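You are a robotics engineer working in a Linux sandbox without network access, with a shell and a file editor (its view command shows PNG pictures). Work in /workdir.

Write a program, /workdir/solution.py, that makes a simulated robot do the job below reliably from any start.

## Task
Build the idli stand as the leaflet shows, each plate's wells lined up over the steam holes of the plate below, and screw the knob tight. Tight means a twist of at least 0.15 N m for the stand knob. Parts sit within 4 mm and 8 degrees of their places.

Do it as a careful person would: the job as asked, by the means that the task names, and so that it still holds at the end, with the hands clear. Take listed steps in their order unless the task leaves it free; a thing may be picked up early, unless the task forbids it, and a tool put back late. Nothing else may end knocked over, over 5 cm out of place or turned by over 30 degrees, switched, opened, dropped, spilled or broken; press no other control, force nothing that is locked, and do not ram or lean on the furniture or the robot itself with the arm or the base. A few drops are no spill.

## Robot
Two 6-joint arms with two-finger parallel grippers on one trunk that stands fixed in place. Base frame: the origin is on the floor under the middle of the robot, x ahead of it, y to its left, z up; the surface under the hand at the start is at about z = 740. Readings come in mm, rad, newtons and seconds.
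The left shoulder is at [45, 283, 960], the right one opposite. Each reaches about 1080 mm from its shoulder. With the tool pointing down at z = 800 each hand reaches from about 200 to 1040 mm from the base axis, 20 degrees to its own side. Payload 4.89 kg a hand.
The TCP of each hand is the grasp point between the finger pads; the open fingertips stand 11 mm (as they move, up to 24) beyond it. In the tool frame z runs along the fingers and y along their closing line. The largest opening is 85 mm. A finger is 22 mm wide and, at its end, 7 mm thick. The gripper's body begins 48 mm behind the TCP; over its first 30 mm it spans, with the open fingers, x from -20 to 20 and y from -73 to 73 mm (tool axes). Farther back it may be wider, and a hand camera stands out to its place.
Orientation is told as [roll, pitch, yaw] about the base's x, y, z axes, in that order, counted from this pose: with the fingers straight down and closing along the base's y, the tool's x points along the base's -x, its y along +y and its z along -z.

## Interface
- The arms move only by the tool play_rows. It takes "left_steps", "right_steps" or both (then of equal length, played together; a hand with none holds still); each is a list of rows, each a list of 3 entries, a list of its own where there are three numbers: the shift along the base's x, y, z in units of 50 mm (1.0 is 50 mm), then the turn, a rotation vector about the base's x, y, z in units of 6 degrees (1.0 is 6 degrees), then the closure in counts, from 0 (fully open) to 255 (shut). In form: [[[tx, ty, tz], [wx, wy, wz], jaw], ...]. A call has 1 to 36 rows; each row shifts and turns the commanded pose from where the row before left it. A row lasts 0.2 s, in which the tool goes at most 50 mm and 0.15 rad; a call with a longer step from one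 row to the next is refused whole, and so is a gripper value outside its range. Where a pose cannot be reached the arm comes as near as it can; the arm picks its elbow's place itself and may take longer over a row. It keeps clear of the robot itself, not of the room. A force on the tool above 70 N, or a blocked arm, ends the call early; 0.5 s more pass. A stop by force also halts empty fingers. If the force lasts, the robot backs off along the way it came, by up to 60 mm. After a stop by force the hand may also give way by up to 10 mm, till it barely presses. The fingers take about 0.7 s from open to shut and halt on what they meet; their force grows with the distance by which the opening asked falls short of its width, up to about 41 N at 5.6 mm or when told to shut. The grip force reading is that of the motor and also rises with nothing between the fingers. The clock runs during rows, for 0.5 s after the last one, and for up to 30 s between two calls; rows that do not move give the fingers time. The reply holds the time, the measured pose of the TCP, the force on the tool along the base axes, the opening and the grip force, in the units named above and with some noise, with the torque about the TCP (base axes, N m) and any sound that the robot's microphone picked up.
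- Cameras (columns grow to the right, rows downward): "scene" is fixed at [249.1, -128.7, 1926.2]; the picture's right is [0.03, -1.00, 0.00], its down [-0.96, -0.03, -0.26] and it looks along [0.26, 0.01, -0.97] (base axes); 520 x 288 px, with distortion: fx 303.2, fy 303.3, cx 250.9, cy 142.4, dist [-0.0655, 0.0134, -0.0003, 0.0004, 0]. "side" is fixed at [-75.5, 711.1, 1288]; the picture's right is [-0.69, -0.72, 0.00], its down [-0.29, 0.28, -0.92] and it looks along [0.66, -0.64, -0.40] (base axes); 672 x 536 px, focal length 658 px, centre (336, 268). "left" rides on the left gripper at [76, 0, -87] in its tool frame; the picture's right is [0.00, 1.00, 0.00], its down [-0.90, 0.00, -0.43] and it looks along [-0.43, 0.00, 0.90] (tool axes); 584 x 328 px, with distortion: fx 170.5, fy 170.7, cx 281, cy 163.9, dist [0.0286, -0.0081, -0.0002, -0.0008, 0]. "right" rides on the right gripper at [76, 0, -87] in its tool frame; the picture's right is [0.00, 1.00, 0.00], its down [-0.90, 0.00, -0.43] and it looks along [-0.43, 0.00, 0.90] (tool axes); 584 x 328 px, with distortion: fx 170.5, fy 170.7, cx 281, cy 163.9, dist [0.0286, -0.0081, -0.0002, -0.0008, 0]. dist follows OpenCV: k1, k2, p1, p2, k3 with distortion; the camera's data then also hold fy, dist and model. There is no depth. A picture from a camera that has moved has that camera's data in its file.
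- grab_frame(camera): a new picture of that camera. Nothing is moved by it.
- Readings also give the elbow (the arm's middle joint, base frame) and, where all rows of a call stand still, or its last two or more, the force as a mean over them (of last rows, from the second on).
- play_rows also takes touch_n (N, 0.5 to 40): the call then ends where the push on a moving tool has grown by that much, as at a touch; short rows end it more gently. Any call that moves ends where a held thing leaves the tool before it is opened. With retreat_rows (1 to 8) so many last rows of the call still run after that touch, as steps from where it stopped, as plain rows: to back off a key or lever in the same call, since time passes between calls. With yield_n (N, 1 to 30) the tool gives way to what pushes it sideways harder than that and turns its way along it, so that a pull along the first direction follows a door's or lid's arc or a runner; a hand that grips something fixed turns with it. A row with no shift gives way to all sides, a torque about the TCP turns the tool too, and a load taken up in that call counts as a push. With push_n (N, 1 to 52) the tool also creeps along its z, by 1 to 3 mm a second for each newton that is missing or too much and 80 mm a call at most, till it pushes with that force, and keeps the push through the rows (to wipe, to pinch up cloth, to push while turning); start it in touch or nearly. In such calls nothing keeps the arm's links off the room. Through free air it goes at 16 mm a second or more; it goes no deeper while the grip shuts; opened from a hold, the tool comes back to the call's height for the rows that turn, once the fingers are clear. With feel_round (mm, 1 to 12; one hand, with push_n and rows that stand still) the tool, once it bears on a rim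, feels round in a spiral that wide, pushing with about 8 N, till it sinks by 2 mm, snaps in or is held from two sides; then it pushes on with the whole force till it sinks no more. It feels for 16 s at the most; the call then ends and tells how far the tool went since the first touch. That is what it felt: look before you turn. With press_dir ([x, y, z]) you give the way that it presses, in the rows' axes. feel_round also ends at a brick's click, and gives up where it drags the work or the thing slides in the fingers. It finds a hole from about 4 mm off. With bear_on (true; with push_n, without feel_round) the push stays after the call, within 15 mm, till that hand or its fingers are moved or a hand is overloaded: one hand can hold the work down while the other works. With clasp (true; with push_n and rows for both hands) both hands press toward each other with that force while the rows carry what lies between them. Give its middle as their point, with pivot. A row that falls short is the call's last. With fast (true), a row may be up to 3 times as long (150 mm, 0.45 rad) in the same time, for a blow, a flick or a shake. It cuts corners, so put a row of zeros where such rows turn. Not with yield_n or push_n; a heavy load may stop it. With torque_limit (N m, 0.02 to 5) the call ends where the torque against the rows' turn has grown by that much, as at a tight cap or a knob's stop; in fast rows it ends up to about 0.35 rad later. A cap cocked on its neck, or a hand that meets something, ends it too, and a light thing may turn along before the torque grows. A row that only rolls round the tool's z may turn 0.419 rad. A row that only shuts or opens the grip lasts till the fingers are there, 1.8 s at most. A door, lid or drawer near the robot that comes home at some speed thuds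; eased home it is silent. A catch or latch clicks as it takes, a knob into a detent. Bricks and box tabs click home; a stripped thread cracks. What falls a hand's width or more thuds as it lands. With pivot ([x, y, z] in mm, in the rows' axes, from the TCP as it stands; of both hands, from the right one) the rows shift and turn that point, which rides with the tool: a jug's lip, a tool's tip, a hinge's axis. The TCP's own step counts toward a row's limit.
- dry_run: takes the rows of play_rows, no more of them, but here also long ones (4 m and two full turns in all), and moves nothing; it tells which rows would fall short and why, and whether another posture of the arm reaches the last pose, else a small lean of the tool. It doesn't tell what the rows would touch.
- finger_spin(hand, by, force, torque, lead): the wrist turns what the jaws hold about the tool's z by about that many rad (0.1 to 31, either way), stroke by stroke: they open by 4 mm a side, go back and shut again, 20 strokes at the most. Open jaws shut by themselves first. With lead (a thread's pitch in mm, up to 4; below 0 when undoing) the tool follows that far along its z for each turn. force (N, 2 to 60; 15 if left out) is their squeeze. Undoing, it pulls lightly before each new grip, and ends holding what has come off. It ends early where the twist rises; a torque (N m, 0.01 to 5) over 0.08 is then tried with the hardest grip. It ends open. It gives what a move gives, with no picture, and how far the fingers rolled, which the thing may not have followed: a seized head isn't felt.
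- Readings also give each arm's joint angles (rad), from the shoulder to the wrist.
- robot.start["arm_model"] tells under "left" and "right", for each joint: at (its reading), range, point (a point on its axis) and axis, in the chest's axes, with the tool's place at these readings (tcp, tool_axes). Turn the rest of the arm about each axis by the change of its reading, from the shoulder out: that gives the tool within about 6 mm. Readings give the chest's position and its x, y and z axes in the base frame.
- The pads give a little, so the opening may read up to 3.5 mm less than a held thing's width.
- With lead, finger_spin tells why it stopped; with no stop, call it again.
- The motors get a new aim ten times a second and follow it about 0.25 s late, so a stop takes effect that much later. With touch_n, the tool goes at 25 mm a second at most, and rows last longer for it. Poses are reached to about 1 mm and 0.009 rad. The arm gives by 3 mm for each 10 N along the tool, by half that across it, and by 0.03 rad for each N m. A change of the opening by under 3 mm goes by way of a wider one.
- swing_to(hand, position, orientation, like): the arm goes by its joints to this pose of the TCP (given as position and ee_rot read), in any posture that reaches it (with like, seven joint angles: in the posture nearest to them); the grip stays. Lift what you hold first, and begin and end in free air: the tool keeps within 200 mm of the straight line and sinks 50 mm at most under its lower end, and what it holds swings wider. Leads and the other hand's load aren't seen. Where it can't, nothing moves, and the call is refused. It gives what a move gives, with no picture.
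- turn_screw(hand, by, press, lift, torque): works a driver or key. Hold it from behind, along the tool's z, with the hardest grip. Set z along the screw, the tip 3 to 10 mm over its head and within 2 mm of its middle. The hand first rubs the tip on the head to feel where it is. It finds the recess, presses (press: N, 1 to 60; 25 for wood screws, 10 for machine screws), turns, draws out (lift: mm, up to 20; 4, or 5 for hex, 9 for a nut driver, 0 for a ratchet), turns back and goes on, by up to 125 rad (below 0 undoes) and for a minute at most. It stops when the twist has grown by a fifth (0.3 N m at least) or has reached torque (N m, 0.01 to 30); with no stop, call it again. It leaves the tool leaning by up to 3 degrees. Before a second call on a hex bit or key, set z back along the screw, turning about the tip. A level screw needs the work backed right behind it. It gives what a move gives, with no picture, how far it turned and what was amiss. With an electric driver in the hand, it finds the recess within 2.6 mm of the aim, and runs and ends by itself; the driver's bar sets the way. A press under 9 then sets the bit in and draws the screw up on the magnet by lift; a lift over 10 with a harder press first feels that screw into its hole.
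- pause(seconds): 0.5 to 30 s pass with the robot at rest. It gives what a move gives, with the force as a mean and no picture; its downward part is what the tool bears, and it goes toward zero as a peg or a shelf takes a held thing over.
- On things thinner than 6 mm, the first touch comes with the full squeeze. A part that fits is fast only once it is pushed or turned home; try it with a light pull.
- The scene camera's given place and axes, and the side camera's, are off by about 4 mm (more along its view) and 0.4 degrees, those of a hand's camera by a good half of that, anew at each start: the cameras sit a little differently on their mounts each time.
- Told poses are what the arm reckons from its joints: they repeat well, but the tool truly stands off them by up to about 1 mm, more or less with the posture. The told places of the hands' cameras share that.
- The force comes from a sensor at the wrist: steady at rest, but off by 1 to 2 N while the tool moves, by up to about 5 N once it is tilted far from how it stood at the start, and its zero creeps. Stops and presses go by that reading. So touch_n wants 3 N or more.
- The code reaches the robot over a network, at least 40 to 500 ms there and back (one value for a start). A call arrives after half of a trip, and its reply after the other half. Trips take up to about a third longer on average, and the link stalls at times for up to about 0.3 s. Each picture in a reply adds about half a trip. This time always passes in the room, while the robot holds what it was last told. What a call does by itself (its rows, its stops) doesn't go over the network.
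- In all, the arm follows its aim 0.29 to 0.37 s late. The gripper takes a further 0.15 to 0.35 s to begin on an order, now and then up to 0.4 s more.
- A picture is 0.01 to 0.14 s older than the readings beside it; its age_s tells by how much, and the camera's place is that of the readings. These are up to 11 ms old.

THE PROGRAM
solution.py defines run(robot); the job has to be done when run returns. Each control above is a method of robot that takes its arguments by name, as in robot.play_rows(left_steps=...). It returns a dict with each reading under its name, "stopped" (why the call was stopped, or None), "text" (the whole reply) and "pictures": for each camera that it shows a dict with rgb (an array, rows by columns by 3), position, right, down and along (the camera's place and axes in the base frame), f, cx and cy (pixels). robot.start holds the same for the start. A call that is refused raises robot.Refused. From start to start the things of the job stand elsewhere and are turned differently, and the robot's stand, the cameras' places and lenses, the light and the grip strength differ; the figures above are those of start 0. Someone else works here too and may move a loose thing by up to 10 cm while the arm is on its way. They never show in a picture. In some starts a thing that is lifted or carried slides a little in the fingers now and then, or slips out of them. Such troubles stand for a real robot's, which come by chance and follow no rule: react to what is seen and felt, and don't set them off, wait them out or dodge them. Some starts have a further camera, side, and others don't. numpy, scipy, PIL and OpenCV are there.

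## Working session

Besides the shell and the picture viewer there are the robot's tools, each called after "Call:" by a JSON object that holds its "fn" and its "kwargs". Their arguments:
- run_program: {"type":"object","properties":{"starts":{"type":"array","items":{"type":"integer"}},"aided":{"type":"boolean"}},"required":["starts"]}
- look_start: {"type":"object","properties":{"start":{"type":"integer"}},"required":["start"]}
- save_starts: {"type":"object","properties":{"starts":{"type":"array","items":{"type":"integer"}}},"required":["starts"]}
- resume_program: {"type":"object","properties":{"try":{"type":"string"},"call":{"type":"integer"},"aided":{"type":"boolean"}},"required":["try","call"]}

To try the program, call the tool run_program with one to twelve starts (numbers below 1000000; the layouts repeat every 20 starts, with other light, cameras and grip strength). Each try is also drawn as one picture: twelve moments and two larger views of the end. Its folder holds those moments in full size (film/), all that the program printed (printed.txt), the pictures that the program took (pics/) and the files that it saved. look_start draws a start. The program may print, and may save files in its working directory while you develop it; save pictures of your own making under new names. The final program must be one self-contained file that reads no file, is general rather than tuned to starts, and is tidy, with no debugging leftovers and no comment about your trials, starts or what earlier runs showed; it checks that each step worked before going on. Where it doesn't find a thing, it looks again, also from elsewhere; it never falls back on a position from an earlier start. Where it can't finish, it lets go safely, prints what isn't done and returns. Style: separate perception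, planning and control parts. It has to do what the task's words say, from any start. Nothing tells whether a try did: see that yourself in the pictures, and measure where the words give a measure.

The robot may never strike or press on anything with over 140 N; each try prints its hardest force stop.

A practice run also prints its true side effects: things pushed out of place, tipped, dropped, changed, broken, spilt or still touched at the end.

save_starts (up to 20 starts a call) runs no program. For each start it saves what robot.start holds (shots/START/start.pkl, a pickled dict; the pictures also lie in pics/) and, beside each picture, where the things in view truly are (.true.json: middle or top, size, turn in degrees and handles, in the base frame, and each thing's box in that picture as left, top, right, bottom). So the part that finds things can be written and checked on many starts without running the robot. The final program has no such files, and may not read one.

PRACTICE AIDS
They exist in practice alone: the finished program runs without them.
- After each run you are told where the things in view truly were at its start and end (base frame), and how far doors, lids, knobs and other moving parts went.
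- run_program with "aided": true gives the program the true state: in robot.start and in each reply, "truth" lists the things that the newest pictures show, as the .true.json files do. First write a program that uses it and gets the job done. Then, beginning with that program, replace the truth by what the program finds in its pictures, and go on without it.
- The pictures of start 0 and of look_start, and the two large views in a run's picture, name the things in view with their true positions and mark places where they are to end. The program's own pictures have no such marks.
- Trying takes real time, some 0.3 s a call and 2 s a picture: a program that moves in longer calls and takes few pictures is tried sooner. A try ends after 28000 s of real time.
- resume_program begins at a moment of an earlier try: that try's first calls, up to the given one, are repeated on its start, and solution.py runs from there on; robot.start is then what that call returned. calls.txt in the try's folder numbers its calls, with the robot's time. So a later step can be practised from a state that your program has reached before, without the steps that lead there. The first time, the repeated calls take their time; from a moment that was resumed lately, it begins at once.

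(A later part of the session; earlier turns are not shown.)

```bash
cd /workdir && cat src/2_planning.py
```

```text
# ======================================================================================================
# Planning
# ======================================================================================================

SIDES = ('right', 'left')
MIRROR = {'right': np.array([1.0, 1.0, 1.0]), 'left': np.array([1.0, -1.0, 1.0])}
ARM_BASE = np.array([60.0, -420.0, 960.0])     # of the right arm; the left one is its mirror image
UPPER_ARM, FOREARM, WRIST_OFFSET, WRIST_LINK, TOOL_LENGTH = 425.0, 392.0, 134.0, 100.0, 242.0
HOUSING_RADIUS = 52.0
JOINT_RANGES = np.array([(-2.8, 2.8), (-1.5, 1.8), (0.3, 2.6), (-1.0, 4.6), (0.3, 2.8), (-2.9, 2.9)])
FINGERS_DOWN = np.diag([-1.0, 1.0, -1.0])
FINGERTIP, FINGER_HALF_WIDTH = 24.0, 11.0
CAMERA = np.array([76.0, 0.0, -87.0])

# A leaning hand keeps its body beside the rod, so it can take a part all the way down to its seat.
LEAN = np.radians(30)
TRAVEL_HEIGHT = 200.0      # of the TCP over the table: every load then clears the rod
KNOB_GRIP_HEIGHT = 162.0   # of the upright hand that turns the knob
MOST_CROSSING = 330.0      # over the middle line, to keep clear of the resting arm
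STROKE = 2.75              # the wrist rolls this far to either side
HEADINGS = np.radians(np.arange(-135, 136, 15))

# The middle plate's wells go over the holes of the one below. The top plate gets a lead, as the knob drags it.
PLATE_TURNS = {3: QUARTER / 2, 5: np.radians(1.5)}

# The hand with half open fingers as balls in the tool frame: x, y, z, radius.
HAND = np.array([(x, side * y, z, radius) for side in (-1, 1) for x, y, z, radius in (
    (6, 25, 19, 7), (-6, 25, 19, 7), (0, 27, 2, 13), (0, 30, -18, 16), (0, 48, -35, 20), (0, 52, -62, 24))]
    + [(0, 0, -75, 36), (0, 0, -110, 46), (0, 0, -150, 48), (0, 0, -195, 50), (0, 0, -242, 62),
       (45, 0, -105, 24), (80, 0, -93, 28)], float)
CARRIED_PLATE = np.array([(*(80 * unit(angle) + 14 * UP), 13) for angle in np.radians(np.arange(0, 360, 15))])


def tool_pose(position, heading, lean):
    """The hand pointing down and leaning so that its fingers reach out along the heading."""
    return Pose(np.array(position, float), turn(heading * UP) @ turn([0, -lean, 0]) @ FINGERS_DOWN)


def grip_pose(kind, position, heading):
    return tool_pose(position - kind.grip_back * unit(heading) + kind.grip_height * UP, heading, LEAN)


def attitude(tool):
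    """Roll, pitch and heading of a tool pose."""
    return Rotation.from_matrix(tool.axes @ FINGERS_DOWN).as_euler('xyz')


def easy_heading(side, position):
    """The heading at which the arm's last joint is in the middle of its range."""
    x, y, _ = position * MIRROR[side] - ARM_BASE
    return MIRROR[side][1] * (np.arctan2(y, x) - np.arcsin(min(1.0, WRIST_OFFSET / np.hypot(x, y))))


def solve_arm(side, tool):
    """The arm's six joint angles for a tool pose with the elbow up, and the middles of its wrist's housings."""
    across, _, along = (tool.axes * MIRROR[side][:, None]).T
    wrist = tool.position * MIRROR[side] - TOOL_LENGTH * along - ARM_BASE
    radius = np.hypot(wrist[0], wrist[1])
    if radius < 1.5 * WRIST_OFFSET:
        return None, np.empty((0, 3))
    pan = np.arctan2(wrist[1], wrist[0]) - np.arcsin(WRIST_OFFSET / radius)
    out, sideways = unit(pan), unit(pan + QUARTER)
    link = np.cross(along, sideways)
    link /= np.linalg.norm(link)
    joint = wrist - WRIST_LINK * link
    housings = (ARM_BASE + joint - np.outer((0, 0.5, 1), WRIST_OFFSET * sideways)) * MIRROR[side]
    ahead, high = joint @ out, joint[2]
    cosine = (ahead ** 2 + high ** 2 - UPPER_ARM ** 2 - FOREARM ** 2) / (2 * UPPER_ARM * FOREARM)
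    if abs(cosine) > 1:
        return None, housings
    elbow = np.arccos(cosine)
    shoulder = np.arctan2(ahead, high) - np.arctan2(FOREARM * np.sin(elbow), UPPER_ARM + FOREARM * cosine)
    return np.array([pan, shoulder, elbow, shoulder + elbow + QUARTER - np.arctan2(link @ out, link[2]),
                     np.arccos(along @ sideways),
                     np.arctan2(across @ np.cross(link, along), -across @ link)]), housings


def joint_margin(side, tool):
    """How far the joints stay from their limits; below zero where the pose can't be had."""
    angles = solve_arm(side, tool)[0]
    return -1.0 if angles is None else min((angles - JOINT_RANGES[:, 0]).min(), (JOINT_RANGES[:, 1] - angles).min())


@dataclass
class World:
    """What is known of the table and the things on it."""
    table_z: float = TABLE_GUESS
    bounds: tuple = (np.array([200.0, -800.0]), np.array([1200.0, 700.0]))
    leaflet: Pose = None
    stand: Part = None                            # its yaw is that of the first plate's wells
    stack: list = field(default_factory=list)     # the kinds that are on the rod, from below
    loose: list = field(default_factory=list)

    def seat(self, level):
        """Where the part of this level rests on the rod."""
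        kind = BUILD_ORDER[level]
        height = ROD_TOP - KNOB_FREE_FALL if kind is KNOB else FOOT.height + SPACER.height * level - kind.mouth
        return Pose.level([*self.stand.position[:2], self.table_z + height],
                          self.stand.pose.yaw + PLATE_TURNS.get(level, 0.0))

    def top_plate_level(self):
        return max((level for level, kind in enumerate(self.stack) if kind is PLATE), default=None)

    def missing(self, kind):
        """How many parts of this kind are not accounted for."""
        return BUILD_ORDER.count(kind) - self.stack.count(kind) - sum(part.kind is kind for part in self.loose)

    def columns(self, without):
        """The things on the table as upright cylinders: x, y, radius, height."""
        found = [(*part.middle[:2], part.kind.radius + 4 * (not part.upright), 2 * (part.middle[2] - self.table_z))
                 for part in self.loose if part not in without]
        if self.stand is not None and self.stand not in without:
            axis, top = self.stand.position[:2], self.top_plate_level()
            found.append((*axis, FOOT.radius, FOOT.height) if top is None else
                         (*axis, PLATE.radius, self.seat(top).position[2] - self.table_z + PLATE.height))
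            found.append((*axis, KNOB.radius, ROD_TOP + 19) if KNOB in self.stack else (*axis, 3, ROD_TOP))
        return np.reshape(found, (-1, 4))

    def clearance(self, centres, radii, without=()):
        """The least distance between some balls and the things, the walls and the robot's chest."""
        columns = self.columns(without)
        outside = gap(centres[:, None], columns[None]) - columns[:, 2]
        above = centres[:, 2:] - self.table_z - columns[:, 3]
        distances = [*np.where((outside > 0) & (above > 0), np.hypot(outside, above), np.maximum(outside, above)).T,
                     self.bounds[1][0] - centres[:, 0], centres[:, 1] - self.bounds[0][1] + 150, centres[:, 0] - 130]
        if self.leaflet is not None:
            depth, along, height = self.leaflet.inverse().place(centres).T
            distances.append(np.max([np.abs(along) - LEAFLET_WIDTH / 2 - 15, height - LEAFLET_HEIGHT,
                                     height * np.sin(LEAFLET_LEAN) - (depth + 5) * np.cos(LEAFLET_LEAN)], axis=0))
        return np.min(np.array(distances) - radii)

    def room(self, side, tool, plate=None, without=()):
        """The clearance of an arm's wrist and hand, and of a plate that it holds in this pose in its tool frame."""
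        housings = solve_arm(side, tool)[1]
        centres = np.vstack([tool.place(HAND[:, :3]), housings])
        radii = np.append(HAND[:, 3], [HOUSING_RADIUS] * len(housings))
        if plate is not None:
            centres = np.vstack([centres, (tool @ plate).place(CARRIED_PLATE[:, :3])])
            radii = np.append(radii, CARRIED_PLATE[:, 3])
        return self.clearance(centres, radii, without)

    def large_bodies(self):
        """The corners of the plates, the stand and the leaflet, each as a convex body."""
        small = [part for part in self.loose if part.kind is not PLATE]
        bodies = [np.vstack([ring(radius * (0.85 if radius == PLATE.radius else 1), 0),
                             ring(radius + 1.5, height - 6 * (radius == PLATE.radius))]) + (x, y, self.table_z)
                  for x, y, radius, height in self.columns(small)]
        if self.leaflet is not None:
            bodies.append(self.leaflet.place([(4 + height * np.tan(LEAFLET_LEAN), side * LEAFLET_WIDTH / 2, height)
                                              for side in (-1, 1) for height in (0, LEAFLET_HEIGHT)]))
        return bodies

    def on_table(self, point):
        return np.array([point[0], point[1], self.table_z])

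    def has_on_table(self, position, radius=0.0):
        return np.all(self.bounds[0] + radius < position[:2]) and np.all(position[:2] < self.bounds[1] - radius)

    def is_free(self, position, radius, without=()):
        """Whether a disc at this position lies on the table and meets nothing."""
        columns = self.columns(without)
        if not self.has_on_table(position, radius) or np.any(gap(columns, position) < columns[:, 2] + radius):
            return False
        if self.leaflet is None:
            return True
        depth, along, _ = self.leaflet.inverse().place(position)
        return depth < -radius or abs(along) > LEAFLET_WIDTH / 2 + 15 + radius

    def free_spots(self, near, radius, without=(), step=25):
        """Places on the table with this much room round them, the nearest first."""
        spots = grid(600, step).reshape(-1, 3) + self.on_table(near)
        return (spot for spot in spots[np.argsort(gap(spots, near))] if self.is_free(spot, radius, without))

    def supposing(self, **changes):
        return World(**{**vars(self), **changes})


def descent_cost(world, side, tool, without, plate=None):
    """How awkward it is to go straight down to a tool pose from the travel height; infinite if it can't be."""
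    poses = [tool.at_height(z) for z in np.linspace(tool.position[2], world.table_z + TRAVEL_HEIGHT, 5)]
    margin = min(joint_margin(side, pose) for pose in (poses[0], poses[-1]))
    crossing = max(0.0, MIRROR[side][1] * tool.position[1])
    if margin < 0 or crossing > MOST_CROSSING:
        return np.inf
    room = min(world.room(side, pose, plate, without) for pose in poses)
    if room < 4:
        return np.inf
    twist = wrap(attitude(tool)[2] - easy_heading(side, tool.position))
    return 0.4 * twist ** 2 + 0.15 / (margin + 0.1) + 15 / min(room, 40) + crossing / 500


def grip_cost(world, side, kind, position, heading, without):
    tool = grip_pose(kind, position, heading)
    return descent_cost(world, side, tool, without, tool.inverse() @ Pose.level(position) if kind is PLATE else None)


def grip_options(world, side, kind, position, without):
    """(cost, heading) for each way in which this arm can hold a part at this position."""
    options = [(grip_cost(world, side, kind, position, heading, without), heading)
               for heading in HEADINGS + easy_heading(side, position)]
    return sorted(option for option in options if np.isfinite(option[0]))


@dataclass(order=True)
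class Transfer:
    """A way to take a part elsewhere: the arm, and its tool's poses at the two ends."""
    cost: float
    side: str
    pick: Pose = field(compare=False)
    put: Pose = field(compare=False)


def plan_fitting(world, part, seat, without):
    """The ways to take an upright part to its seat on the stand, best first. A plate gets the seat's yaw."""
    kind, plans = part.kind, []
    for side in SIDES:
        picks = grip_options(world, side, kind, part.position, without)
        if kind is PLATE:
            pairs = [(cost + grip_cost(world, side, kind, seat.position, put, (part, world.stand)), pick, put)
                     for cost, pick in picks for put in pick + seat.yaw - part.pose.yaw + QUARTER * np.arange(4)]
        else:
            puts = grip_options(world, side, kind, seat.position, (part, world.stand)) if picks else []
            pairs = [(cost + put_cost, pick, put) for cost, pick in picks[:3] for put_cost, put in puts[:3]]
        plans += [Transfer(cost, side, grip_pose(kind, part.position, pick), grip_pose(kind, seat.position, put))
                  for cost, pick, put in pairs if np.isfinite(cost)]
    return sorted(plans)


def can_be_fitted(world, part):
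    """Whether one arm can bring this part onto the stand at whichever level takes its kind."""
    levels = [level for level, kind in enumerate(BUILD_ORDER) if kind is part.kind and level >= len(world.stack)]
    return part.upright and all(
        plan_fitting(world.supposing(stack=list(BUILD_ORDER[:level])), part, world.seat(level), (part,))
        for level in levels)


def screwing_side(world):
    """The arm that can best roll its upright hand all round the knob, or None."""
    position = np.array([*world.stand.position[:2], world.table_z + KNOB_GRIP_HEIGHT])
    costs = {side: max(descent_cost(world, side, tool_pose(position, easy_heading(side, position) + roll, 0),
                                    (world.stand,)) for roll in np.linspace(-STROKE, STROKE, 9))
             for side in SIDES}
    best = min(costs, key=costs.get)
    return best if np.isfinite(costs[best]) else None


def stand_is_workable(world):
    """Whether there is room for the plates where the stand is, and both arms can do their share there."""
    if not world.is_free(world.stand.position, PLATE.radius + 6, (world.stand,)) or screwing_side(world) is None:
        return False
    for part in world.loose:
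        sides = [side for side in SIDES if grip_options(world, side, part.kind, part.position, (part, world.stand))]
        ends = [world.seat(level).position for level in (0, 6)]
        if sides and not any(all(len(grip_options(world, side, SPACER, end, (part, world.stand))) >= 3
                                 for end in ends) for side in sides):
            return False
    return True


def plan_stand_move(world):
    """The ways to take the foot to the nearest place where it is workable."""
    start = world.stand.position
    grips = [(cost, side, heading) for side in SIDES
             for cost, heading in grip_options(world, side, FOOT, start, (world.stand,))]
    for spot in world.free_spots(start, PLATE.radius + 15, (world.stand,), step=15):
        if gap(spot, start) > 300:
            break
        if stand_is_workable(world.supposing(stand=Part(FOOT, Pose.level(spot, world.stand.pose.yaw)))):
            plans = [Transfer(cost + grip_cost(world, side, FOOT, spot, heading, (world.stand,)), side,
                              grip_pose(FOOT, start, heading), grip_pose(FOOT, spot, heading))
                     for cost, side, heading in grips]
            if any(np.isfinite(plan.cost) for plan in plans):
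                return sorted(plan for plan in plans if np.isfinite(plan.cost))
    return []


def low_grip(part, heading, lean, shift=0.0):
    """The hand at a small part, with the fingers as far down as the table lets them go."""
    depth = rest_height(part.kind, part.pose.axes) - 2.5 - FINGER_HALF_WIDTH * abs(np.sin(lean))
    tips = part.middle + shift * unit(heading) - depth * UP
    return tool_pose(tips, heading, lean).nudged([0, 0, 0.5 - FINGERTIP, 0, 0, 0])


def axis_heading(part):
    """The direction in which the top of a lying part points; None if the part stands on an end."""
    axis = part.pose.axes[:, 2]
    return np.arctan2(axis[1], axis[0]) if abs(axis[2]) < 0.5 else None


def righting_grips(part):
    """Grips from which the hand can tip a fallen small part a quarter turn toward upright; with its axes then."""
    top = axis_heading(part)
    if top is None:
        downs = np.radians(np.arange(0, 360, 30))
    else:
        downs = [top + np.pi, top] if part.kind is SPACER else [top + np.pi]
    for down in downs:
        axes = turn(QUARTER * unit(down + QUARTER)) @ part.pose.axes
        for lean in np.radians((30, 38, 52, 60)):
            shift = rest_height(part.kind, axes) - 2.5 - FINGER_HALF_WIDTH * np.cos(lean)
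            flip = lean > QUARTER / 2     # at the steeper of its two leans the hand has its camera on top
            sign = -1 if flip else 1
            yield low_grip(part, down + flip * np.pi, sign * lean, sign * shift), axes


def plain_grips(part):
    """Grips for moving a part without tipping it, though a plate is levelled; with its axes then."""
    headings = np.radians(np.arange(0, 360, 15))
    if part.kind is PLATE:
        for heading in headings:
            yield part.pose @ grip_pose(PLATE, np.zeros(3), heading), np.eye(3)
        return
    top = axis_heading(part)
    for heading in headings if top is None else top + QUARTER * np.arange(4):
        for lean in (LEAN, 0, -LEAN):
            yield low_grip(part, heading, lean), part.pose.axes


def can_be_righted(world, part):
    return any(descent_cost(world, side, tool, (part,)) < 2.5 for tool, _ in righting_grips(part) for side in SIDES)


def plan_put(world, part, side, pick, axes):
    """The cost and the tool pose for setting a gripped part down, with these axes, at a better place nearby."""
    kind, hold = part.kind, pick.inverse() @ part.pose
    others = [other for other in world.loose if other is not part]
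    spots = (spot for spot in world.free_spots(part.middle, max(75, kind.radius + 30), (part,), step=50)
             if gap(spot, world.stand.position) > PLATE.radius + kind.radius + 70)
    for spot in islice(spots, 120):
        options = []
        for spin in np.radians(np.arange(0, 360, 30)):
            moved = Part.resting(kind, spot, turn(spin * UP) @ axes)
            put = moved.pose @ hold.inverse()
            if kind is SPACER and moved.pose.tilt > 3:
                moved = Part(kind, Pose.level(spot))
            options.append((descent_cost(world, side, put, (part,), hold if kind is PLATE else None), put, moved))
        for cost, put, moved in sorted(options, key=lambda option: option[0])[:1 if moved.upright else 6]:
            then = world.supposing(loose=others + [moved])
            if cost < 2.5 and (can_be_fitted(then, moved) if moved.upright else can_be_righted(then, moved)):
                return cost, put
    return np.inf, None


def plan_rearranging(world, part):
    """The ways to stand a part up, or else to move it to where it can be stood up or fetched; best first."""
    fallen = part.kind is not PLATE and not part.upright
    plans = []
    for penalty, grips in ((0, list(righting_grips(part)) if fallen else []), (10, list(plain_grips(part)))):
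        for side in SIDES:
            plate = part.kind is PLATE
            picks = [(descent_cost(world, side, tool, (part,), tool.inverse() @ part.pose if plate else None),
                      tool, axes) for tool, axes in grips]
            for cost, tool, axes in sorted(picks, key=lambda pick: pick[0])[:2]:
                put_cost, put = plan_put(world, part, side, tool, axes) if np.isfinite(cost) else (np.inf, None)
                if put is not None:
                    plans.append(Transfer(penalty + cost + put_cost, side, tool, put))
    return sorted(plans)


def blend(side, start, goal, pace):
    """Evenly spaced poses from start (left out) to goal; the hand turns the way that its wrist allows."""
    ends = []
    for pose in (start, goal):
        angles, easy = attitude(pose), easy_heading(side, pose.position)
        ends.append([*pose.position, *angles[:2], easy + wrap(angles[2] - easy)])
    change = np.subtract(ends[1], ends[0])
    count = int(np.ceil(max(np.linalg.norm(change[:3]) / pace, np.abs(change[3:]).sum() / 0.14, 1e-6)))
    return [Pose(row[:3], Rotation.from_euler('xyz', row[3:]).as_matrix() @ FINGERS_DOWN)
            for row in np.linspace(ends[0], ends[1], count + 1)[1:]]


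def plan_route(world, side, start, goal, plate=None, pace=40.0):
    """Poses that lead through free air from one raised tool pose to another, or None."""
    middle = (start.position + goal.position) / 2
    home = np.array([520.0, -300.0, world.table_z + TRAVEL_HEIGHT + 60]) * MIRROR[side]
    lean = -attitude(start)[1]
    detours = [[]] + [[tool_pose(via, easy_heading(side, via), lean)]
                      for via in (middle - (80, 0, 0), middle + (80, 0, 0), middle - (160, 0, -60), home)]
    least = min(8, world.room(side, start, plate) - 1, world.room(side, goal, plate) - 1)
    for detour in detours:
        stops = [start, *detour, goal]
        route = [pose for a, b in zip(stops, stops[1:]) for pose in blend(side, a, b, pace)]
        if all(joint_margin(side, pose) > -0.1 and world.room(side, pose, plate) > least for pose in route):
            return route
    return None


def beside(world, side, tool, coming_from, plate):
    """A pose next to this one, from which the camera sees what is under it past a held plate."""
    across = 110 * unit(attitude(tool)[2] + QUARTER)
    options = [pose for pose in (tool.shifted(across), tool.shifted(-across))
               if joint_margin(side, pose) > 0.05 and world.room(side, pose, plate) > 10
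               and MIRROR[side][1] * pose.position[1] < MOST_CROSSING]
    return min(options, key=lambda pose: gap(pose.position, coming_from.position), default=tool)


def viewing_poses(world, side, spot, count):
    """Raised tool poses that show a spot on the table from sides as far apart as the arm allows."""
    options = [tool_pose([*(spot + ahead * unit(heading))[:2], world.table_z + TRAVEL_HEIGHT], heading, lean)
               for heading in HEADINGS[1:-1] + easy_heading(side, spot) for ahead, lean in ((-25, LEAN), (30, 0))]
    costs = [descent_cost(world, side, tool, ()) for tool in options]
    options = [options[i] for i in np.argsort(costs) if np.isfinite(costs[i])]
    chosen = options[:1]
    while len(chosen) < min(count, len(options)):
        chosen.append(max(options, key=lambda tool: min(np.linalg.norm(tool.place(CAMERA) - other.place(CAMERA))
                                                        for other in chosen)))
    return chosen


def spread(views):
    """How far apart the camera's places are in some tool poses, in all."""
    return sum(np.linalg.norm(a.place(CAMERA) - b.place(CAMERA)) for a, b in combinations(views, 2)) - 1000 * (not views)


def survey_poses(side, table_z, again):
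    """Tool poses from which a hand's camera sees its half of the table."""
    rows = (-90, -520) if again else (-300,)
    return [tool_pose(np.array([x, y, table_z + 330]) * MIRROR[side], 0, np.radians(lean))
            for y in rows for x, lean in ((450, -12), (580, 3), (660, 25))]


def resting_pose(side, table_z):
    return tool_pose(np.array([450, -560, table_z + 330]) * MIRROR[side], 0, 0)


def calibration_poses(world, side, plate):
    """Tool poses that show a plate from several sides and heights, as far as the arm can have them."""
    poses = []
    for roll, lean, ahead, rise in ((0, 0, 35, 60), (-1.5, 0, 45, 0), (-0.6, LEAN, -5, 0), (0.6, LEAN, -5, 0),
                                    (1.5, 0, 45, 0)):
        heading = easy_heading(side, plate.position) + roll
        tool = tool_pose(plate.position + ahead * unit(heading) + (TRAVEL_HEIGHT + rise) * UP, heading, lean)
        if joint_margin(side, tool) > 0.05 and world.room(side, tool) > 15:
            poses.append(tool)
    return poses
```

```bash
cd /workdir && cat src/3_control.py && sed -n 1,300p src/4_job.py
```

```text
# ======================================================================================================
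# Control
# ======================================================================================================

JAW_READY, JAW_WIDE, JAW_SHUT = 128, 110, 255


def ready_jaw(kind):
    return JAW_WIDE if kind is KNOB else JAW_READY


class Setback(Exception):
    """A step did not go as planned; it may be tried again after a new look."""


class Slip(Setback):
    """What the hand held has left it."""


class Arm:
    """One arm with its gripper and camera."""

    def __init__(self, robot, side):
        self.robot, self.side = robot, side
        self.mount = np.zeros(6)
        self.jaw = JAW_READY
        self.read(robot.start)
        self.aim = self.tool

    def read(self, reply):
        self.reply = reply
        self.tool = Pose(np.array(reply[f'{self.side}_position'], float),
                         Rotation.from_euler('xyz', reply[f'{self.side}_ee_rot']).as_matrix() @ FINGERS_DOWN)
        self.opening = reply[f'{self.side}_opening']
        self.twist = reply[f'{self.side}_moment'][2]
        if self.jaw != JAW_SHUT:
            self.free_twist = self.twist

    @property
    def height(self):
        return self.tool.position[2]

    def look(self):
        data = self.robot.grab_frame(camera=self.side)['pictures'][self.side]
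        return Picture(data, self.tool, self.opening, self.mount)

    def rows(self, poses):
        return [[((b.position - a.position) / 50).tolist(),
                 (Rotation.from_matrix(b.axes @ a.axes.T).as_rotvec(degrees=True) / 6).tolist(), self.jaw]
                for a, b in zip([self.aim, *poses], poses)]

    def would_reach(self, poses):
        """Whether the robot itself finds all these poses, one after the other, within reach."""
        rows = self.rows([pose for a, b in zip([self.aim, *poses], poses)
                          for pose in (blend(self.side, a, b, 400)[::-6][::-1])])
        try:
            reply = self.robot.dry_run(**{f'{self.side}_steps': rows})
        except self.robot.Refused:
            return True
        return not any('fall short' in key for key in reply)

    def follow(self, poses, **options):
        """Plays a path; tells whether it was played to its end."""
        for first in range(0, len(poses), 36):
            chunk = poses[first:first + 36]
            self.read(self.robot.play_rows(**{f'{self.side}_steps': self.rows(chunk)}, **options))
            short = any('out of reach' in key for key in self.reply)
            self.aim = self.tool if short or self.reply['stopped'] or 'push_n' in options else chunk[-1]
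            if short:
                raise Setback(f'the {self.side} arm fell short')
            if 'left the tool' in (self.reply['stopped'] or ''):
                raise Slip(f'a part slipped out of the {self.side} hand')
            if self.reply['stopped']:
                return False
        return True

    def run(self, poses):
        """Plays a path through free air and comes to rest at its end."""
        if not self.follow(poses + poses[-1:]):
            raise Setback(f"the {self.side} arm was stopped: {self.reply['stopped']}")

    def move(self, *goals, pace=40.0):
        """Goes straight from pose to pose through free air."""
        self.run([pose for a, b in zip([self.aim, *goals], goals) for pose in blend(self.side, a, b, pace)])

    def trim(self):
        """Takes out what is left between the pose asked for and the pose reached."""
        goal = self.aim
        if gap(goal.position, self.tool.position) > 0.45 or np.abs(goal.axes - self.tool.axes).max() > 0.008:
            self.aim = self.tool
            self.move(goal)

    def lower(self, z, touch=3.5, pace=4.0):
        """Goes straight down to this height; tells whether it met something first, twice at the same height."""
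        last = np.inf
        while not self.follow(blend(self.side, self.aim, self.aim.at_height(z), pace), touch_n=touch):
            if last - self.height < 0.8:
                return True
            last, touch = self.height, min(touch + 2, 8)
        return False

    def feel_for_hole(self):
        self.follow([self.aim] * 3, push_n=8, feel_round=4, press_dir=[0, 0, -1])

    def set_jaw(self, jaw):
        self.jaw = jaw
        self.follow([self.aim])

    def holds(self, kind, slack=0.0):
        return self.jaw == JAW_SHUT and kind.widths[0] - slack <= self.opening <= kind.widths[1] + slack

    def roll(self, angle, pace, **options):
        """Turns the upright hand about its own axis; tells whether it got all the way."""
        steps = np.linspace(0, angle, int(np.ceil(abs(angle) / pace)) + 1)[1:]
        return self.follow([self.aim.nudged([0, 0, 0, 0, 0, -step]) for step in steps], **options)

    def press(self, push, roll=0.0):
        """Pushes along the fingers, turns by a small angle and tells the twist that is then felt at rest."""
        end = self.aim.nudged([0, 0, 0, 0, 0, -roll])
        self.follow([self.aim.nudged([0, 0, 0, 0, 0, -roll / 2]), end, end, end, end], push_n=push)
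        return self.twist

    def roll_position(self):
        """How far the hand is turned anticlockwise from the middle of the wrist's range."""
        return wrap(attitude(self.tool)[2] - easy_heading(self.side, self.tool.position))


# ======================================================================================================
# The job
# ======================================================================================================

TIGHT_ENOUGH, TIGHT_AIM = 0.24, 0.32     # N m
MOST_ASKEW = np.radians(2.5)             # a plate that is further off is turned again
MOST_SETBACKS = 30


class Unfinished(Exception):
    """The job can't be taken any further."""


@dataclass
class Load:
    """A part in a hand."""
    part: Part
    hold: Pose      # the part's pose in the tool frame
    grip: Pose      # where the tool was when it took the part


class Builder:
    def __init__(self, robot):
        self.arms = {side: Arm(robot, side) for side in SIDES}
        self.arm = self.arms['right']     # the arm at work; the other one rests
        self.world = World()
        self.load = None
        self.uncalibrated = list(SIDES)
        self.stand_seen_by = None         # the arm whose camera measured the stand last
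        self.left_on_rod = None           # 'seated' or 'maybe' until the part that left the hand there is checked
        self.setbacks = 0
        self.tight = False

    # ---- Getting about -------------------------------------------------------------------------------

    def raised(self, tool):
        return tool.at_height(self.world.table_z + TRAVEL_HEIGHT)

    def rise(self):
        above = self.raised(self.arm.aim)
        if self.arm.aim.position[2] < above.position[2] - 1:
            self.arm.move(above, pace=30)

    def travel(self, goal):
        self.rise()
        plate = self.load.hold if self.load and self.load.part.kind is PLATE else None
        route = plan_route(self.world, self.arm.side, self.arm.aim, goal, plate)
        if route is None:
            raise Setback(f'no free way for the {self.arm.side} arm')
        self.arm.run(route)

    def rest(self):
        self.travel(resting_pose(self.arm.side, self.world.table_z))

    def use(self, side):
        if side != self.arm.side:
            self.rest()
            self.arm = self.arms[side]

    def look_from(self, tool):
        self.travel(tool)
        return self.arm.look()

    # ---- Looking -------------------------------------------------------------------------------------

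    def survey(self):
        """Finds the table, the leaflet and all parts that are not on the stand."""
        world, pictures = self.world, []
        for again in (False, True):
            for side in sorted(SIDES, key=lambda side: side != self.arm.side):
                self.use(side)
                pictures += [self.look_from(tool) for tool in survey_poses(side, world.table_z, again)]
            if self.uncalibrated:
                world.bounds, world.leaflet = map_room(pictures, world.table_z)
            if not world.stack:
                feet = self.sight(pictures, FOOT, 600)
                world.stand = Part(FOOT, Pose.level(feet[0])) if feet else None
            world.loose = []
            for kind in (PLATE, KNOB, SPACER):
                self.take_note(kind, self.sight(pictures, kind, 600))
            for kind in (KNOB, SPACER):
                if world.missing(kind) and world.stand:
                    self.take_note(kind, self.sight([self.masked(picture) for picture in pictures], kind, 600, True))
            if world.stand and not any(world.missing(kind) for kind in BUILD_ORDER):
                return
        lacking = [kind.name for kind in (PLATE, SPACER, KNOB) if world.missing(kind)] if world.stand else ['foot']
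        raise Unfinished('not found: ' + ', '.join(lacking))

    def take_note(self, kind, spots):
        """Adds the parts at these spots to the loose ones, as far as they are new and missing."""
        for spot in spots:
            known = any(gap(spot, part.middle) < 20 for part in self.world.loose if part.kind is not PLATE)
            if self.world.missing(kind) and not known:
                self.world.loose.append(Part(kind, Pose.level(spot)))

    def masked(self, picture):
        """A picture with the plates, the stand and the leaflet ruled out."""
        picture = copy(picture)
        picture.clear = picture.clear.copy()
        for body in self.world.large_bodies():
            picture.hide(body)
        return picture

    def sight(self, pictures, kind, reach, fallen=False, centre=None):
        """Where the pictures show parts of a kind, the stand's own parts aside."""
        world, sightings = self.world, []
        for picture in pictures:
            middle = picture.tool.position + (100, 0, 0) if centre is None else centre
            sightings += [sighting for sighting in sight_parts(picture, kind, world.on_table(middle), reach, fallen)
                          if world.has_on_table(sighting.position) and not self.is_stand(picture, sighting)]
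        return merge_sightings(sightings)

    def is_stand(self, picture, sighting):
        stand = self.world.stand
        if stand is None or sighting.kind is FOOT:
            return False
        if sighting.kind is PLATE:
            return gap(sighting.position, stand.position) < 150
        return hidden_by_rod(picture, sighting, stand.position)

    def refresh(self, picture, centre):
        """Takes note of loose parts near a point that are no longer where they were."""
        for kind in (PLATE, SPACER, KNOB):
            parts = [part for part in self.world.loose if part.kind is kind]
            seen = self.sight([picture], kind, 220, centre=centre)
            near = max(12, kind.radius / 3)
            astray = [part for part in parts if not any(gap(part.middle, spot) < near for spot in seen)]
            for spot in seen:
                if astray and not any(gap(part.middle, spot) < near for part in parts):
                    part = min(astray, key=lambda part: gap(part.middle, spot))
                    if gap(part.middle, spot) < 160:
                        part.pose = Pose.level(spot)
                        astray.remove(part)

    def locate(self, part, grip):
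        """Looks at an upright part from above a grip and notes exactly where it is. Gives the grip for that place."""
        for _ in range(3):
            before = part.position
            picture = self.look_from(self.raised(grip))
            if part is self.world.stand:
                self.find_stand(picture)
            else:
                self.refresh(picture, before)
                pose = measure(picture if part.kind is PLATE else self.masked(picture), part.kind, part.position)
                if not pose:
                    self.world.loose.remove(part)
                    raise Setback(f'a {part.kind.name} is not where it was')
                part.pose = pose
            grip = grip.shifted(part.position - before)
            if gap(part.position, before) < 25:
                return grip
            if not np.isfinite(descent_cost(self.world, self.arm.side, grip, (part,))):
                break
        raise Setback(f'a {part.kind.name} has been moved')

    def inspect(self, part):
        """Looks at a spacer or knob from several sides and notes how it lies."""
        world = self.world
        spot = world.on_table(part.middle)
        views = {side: viewing_poses(world, side, spot, 3) for side in SIDES}
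        self.use(max(SIDES, key=lambda side: spread(views[side]) + 60 * (side == self.arm.side)))
        poses = sorted(views[self.arm.side], key=lambda tool: wrap(attitude(tool)[2] - easy_heading(self.arm.side, spot)))
        pictures = [self.masked(self.look_from(tool)) for tool in poses]
        seen = self.sight(pictures, part.kind, 30, True, spot)
        fit, found = fit_small_part(pictures, part.kind, min(seen, key=lambda other: gap(other, spot), default=spot))[0]
        self.dbg = fit
        if fit < 0.65:
            world.loose.remove(part)
            raise Setback(f'a {part.kind.name} is not where it was')
        part.pose = found.pose

    def find_stand(self, picture):
        """Notes where the stand is, from its foot or from its top plate."""
        world = self.world
        level = world.top_plate_level()
        self.stand_seen_by = None
        if level is None:
            feet = sight_parts(picture, FOOT, world.stand.position, 150)
            pose = feet and measure(picture, FOOT, max(feet, key=lambda sighting: sighting.score).position)
            yaw = pose and pose.yaw
        else:
            seat = world.seat(level)
            pose = plate_on_seat(picture, seat)
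            yaw = pose and world.stand.pose.yaw + wrap(pose.yaw - seat.yaw, QUARTER)
        if not pose:
            raise Setback('the stand is not where it was')
        shift = gap(pose.position, world.stand.position)
        world.stand.pose = Pose.level(world.on_table(pose.position), yaw)
        self.stand_seen_by = self.arm.side if shift < 25 else None

    def look_at_stand(self, first=None):
        """Measures the stand with the working arm's camera, from this tool pose and if need be from others."""
        for attempt in range(4):
            views = viewing_poses(self.world, self.arm.side, self.world.stand.position, 4)
            if first is None and not views:
                break
            with suppress(Setback):
                self.find_stand(self.look_from(first or views[attempt % len(views)]))
                if self.stand_seen_by == self.arm.side:
                    return
            first = None
        raise Setback('the stand cannot be made out')

    def calibrate(self, side):
        """Feels the table's height and learns from a plate's holes how this arm's camera sits."""
        world = self.world
        plates = [part for part in world.loose if part.kind is PLATE]
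        plate = max(plates, key=lambda part: (len(calibration_poses(world, side, part)),
                                              -gap(part.position, (ARM_BASE + (550, 100, 0)) * MIRROR[side])))
        if len(calibration_poses(world, side, plate)) < 3:
            return
        self.use(side)
        self.feel_table(plate.position)
        for _ in range(2):
            views, poses = [], []
            for tool in calibration_poses(world, side, plate):
                picture = self.look_from(tool)
                if not views:
                    self.refresh(picture, plate.position)
                found = measure_plate(picture, poses[0] if poses else plate.pose)
                if found:
                    poses.append(Pose.level(world.on_table(found[0].position), found[0].yaw))
                    views.append((picture, *found[1:]))
            if len(views) >= 3:
                mount, pose, error = calibrate(views, poses[0])
                if error < 0.6:
                    self.arm.mount, plate.pose = mount, pose.at_height(world.table_z)
                    return

    def feel_table(self, near):
        """Touches the bare table with the fingertips and takes its height from that."""
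        world, arm = self.world, self.arm
        tools = (tool_pose(spot + (FINGERTIP + 15) * UP, easy_heading(arm.side, spot), 0)
                 for spot in world.free_spots(near, 70))
        tool = next((tool for tool in tools if descent_cost(world, arm.side, tool, ()) < 1.2), None)
        if tool is None:
            return
        arm.jaw = JAW_SHUT
        self.travel(self.raised(tool))
        arm.move(tool)
        if arm.lower(tool.position[2] - 35, pace=2.5):
            world.table_z = arm.height - FINGERTIP
            for part in [world.stand, *world.loose]:
                part.pose = part.pose.at_height(world.table_z)
        arm.move(tool)
        arm.jaw = JAW_READY

    # ---- Picking up and setting down -----------------------------------------------------------------

    def choose(self, plans, kind):
        """The best of some transfers that the robot's own check allows. Its arm is then the one at work."""
        refusals = dict.fromkeys(SIDES, 0)
        for plan in plans:
            if refusals[plan.side] < 6:
                self.use(plan.side)
                if self.arm.would_reach([self.raised(plan.pick), plan.pick, self.raised(plan.pick),
                                         self.raised(plan.put), plan.put]):
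                    return plan
                refusals[plan.side] += 1
        raise Setback(f'no arm can carry the {kind.name}')

    def approach(self, kind, grip):
        """Brings the open fingers to just over a grip."""
        self.arm.jaw = ready_jaw(kind)
        self.travel(self.raised(grip))
        self.arm.move(grip.shifted(30 * UP), pace=35)

    def grasp(self, kind, grip, slack=0.0):
        """Feels its way down to a grip and shuts the fingers; tells whether they hold such a part."""
        arm = self.arm
        if arm.lower(grip.position[2], touch=4, pace=5):
            if arm.height > grip.position[2] + 3:
                raise Setback(f'the fingers met something over the {kind.name}')
            arm.move(arm.aim.shifted(0.8 * UP))
        arm.set_jaw(JAW_SHUT)
        return arm.holds(kind, slack)

    def pick(self, part, grip, check=True):
        """Takes hold of a part that has just been looked at."""
        arm, kind = self.arm, part.kind
        self.approach(kind, grip)
        if check and not stands_at(arm.look(), part):
            raise Setback(f'the {kind.name} is no longer under the hand')
        if not self.grasp(kind, grip, slack=0 if check else 4):
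            raise Setback(f'the fingers closed to {arm.opening} mm, which is no {kind.name}')
        hold = arm.tool.inverse() @ part.pose
        self.load = Load(part, hold.shifted([0, -arm.tool.inverse().place(part.middle)[1], 0]), arm.tool)
        if part in self.world.loose:
            self.world.loose.remove(part)
        if kind is PLATE:
            self.load.hold = self.held_plate(arm.look()) or self.load.hold

    def held_plate(self, picture):
        found = measure_plate(picture, picture.tool @ self.load.hold, reach=8, firmness=IN_THE_HAND)
        return found and picture.tool.inverse() @ found[0]

    def let_go(self):
        """Opens the fingers and takes the hand away, back and up."""
        arm = self.arm
```

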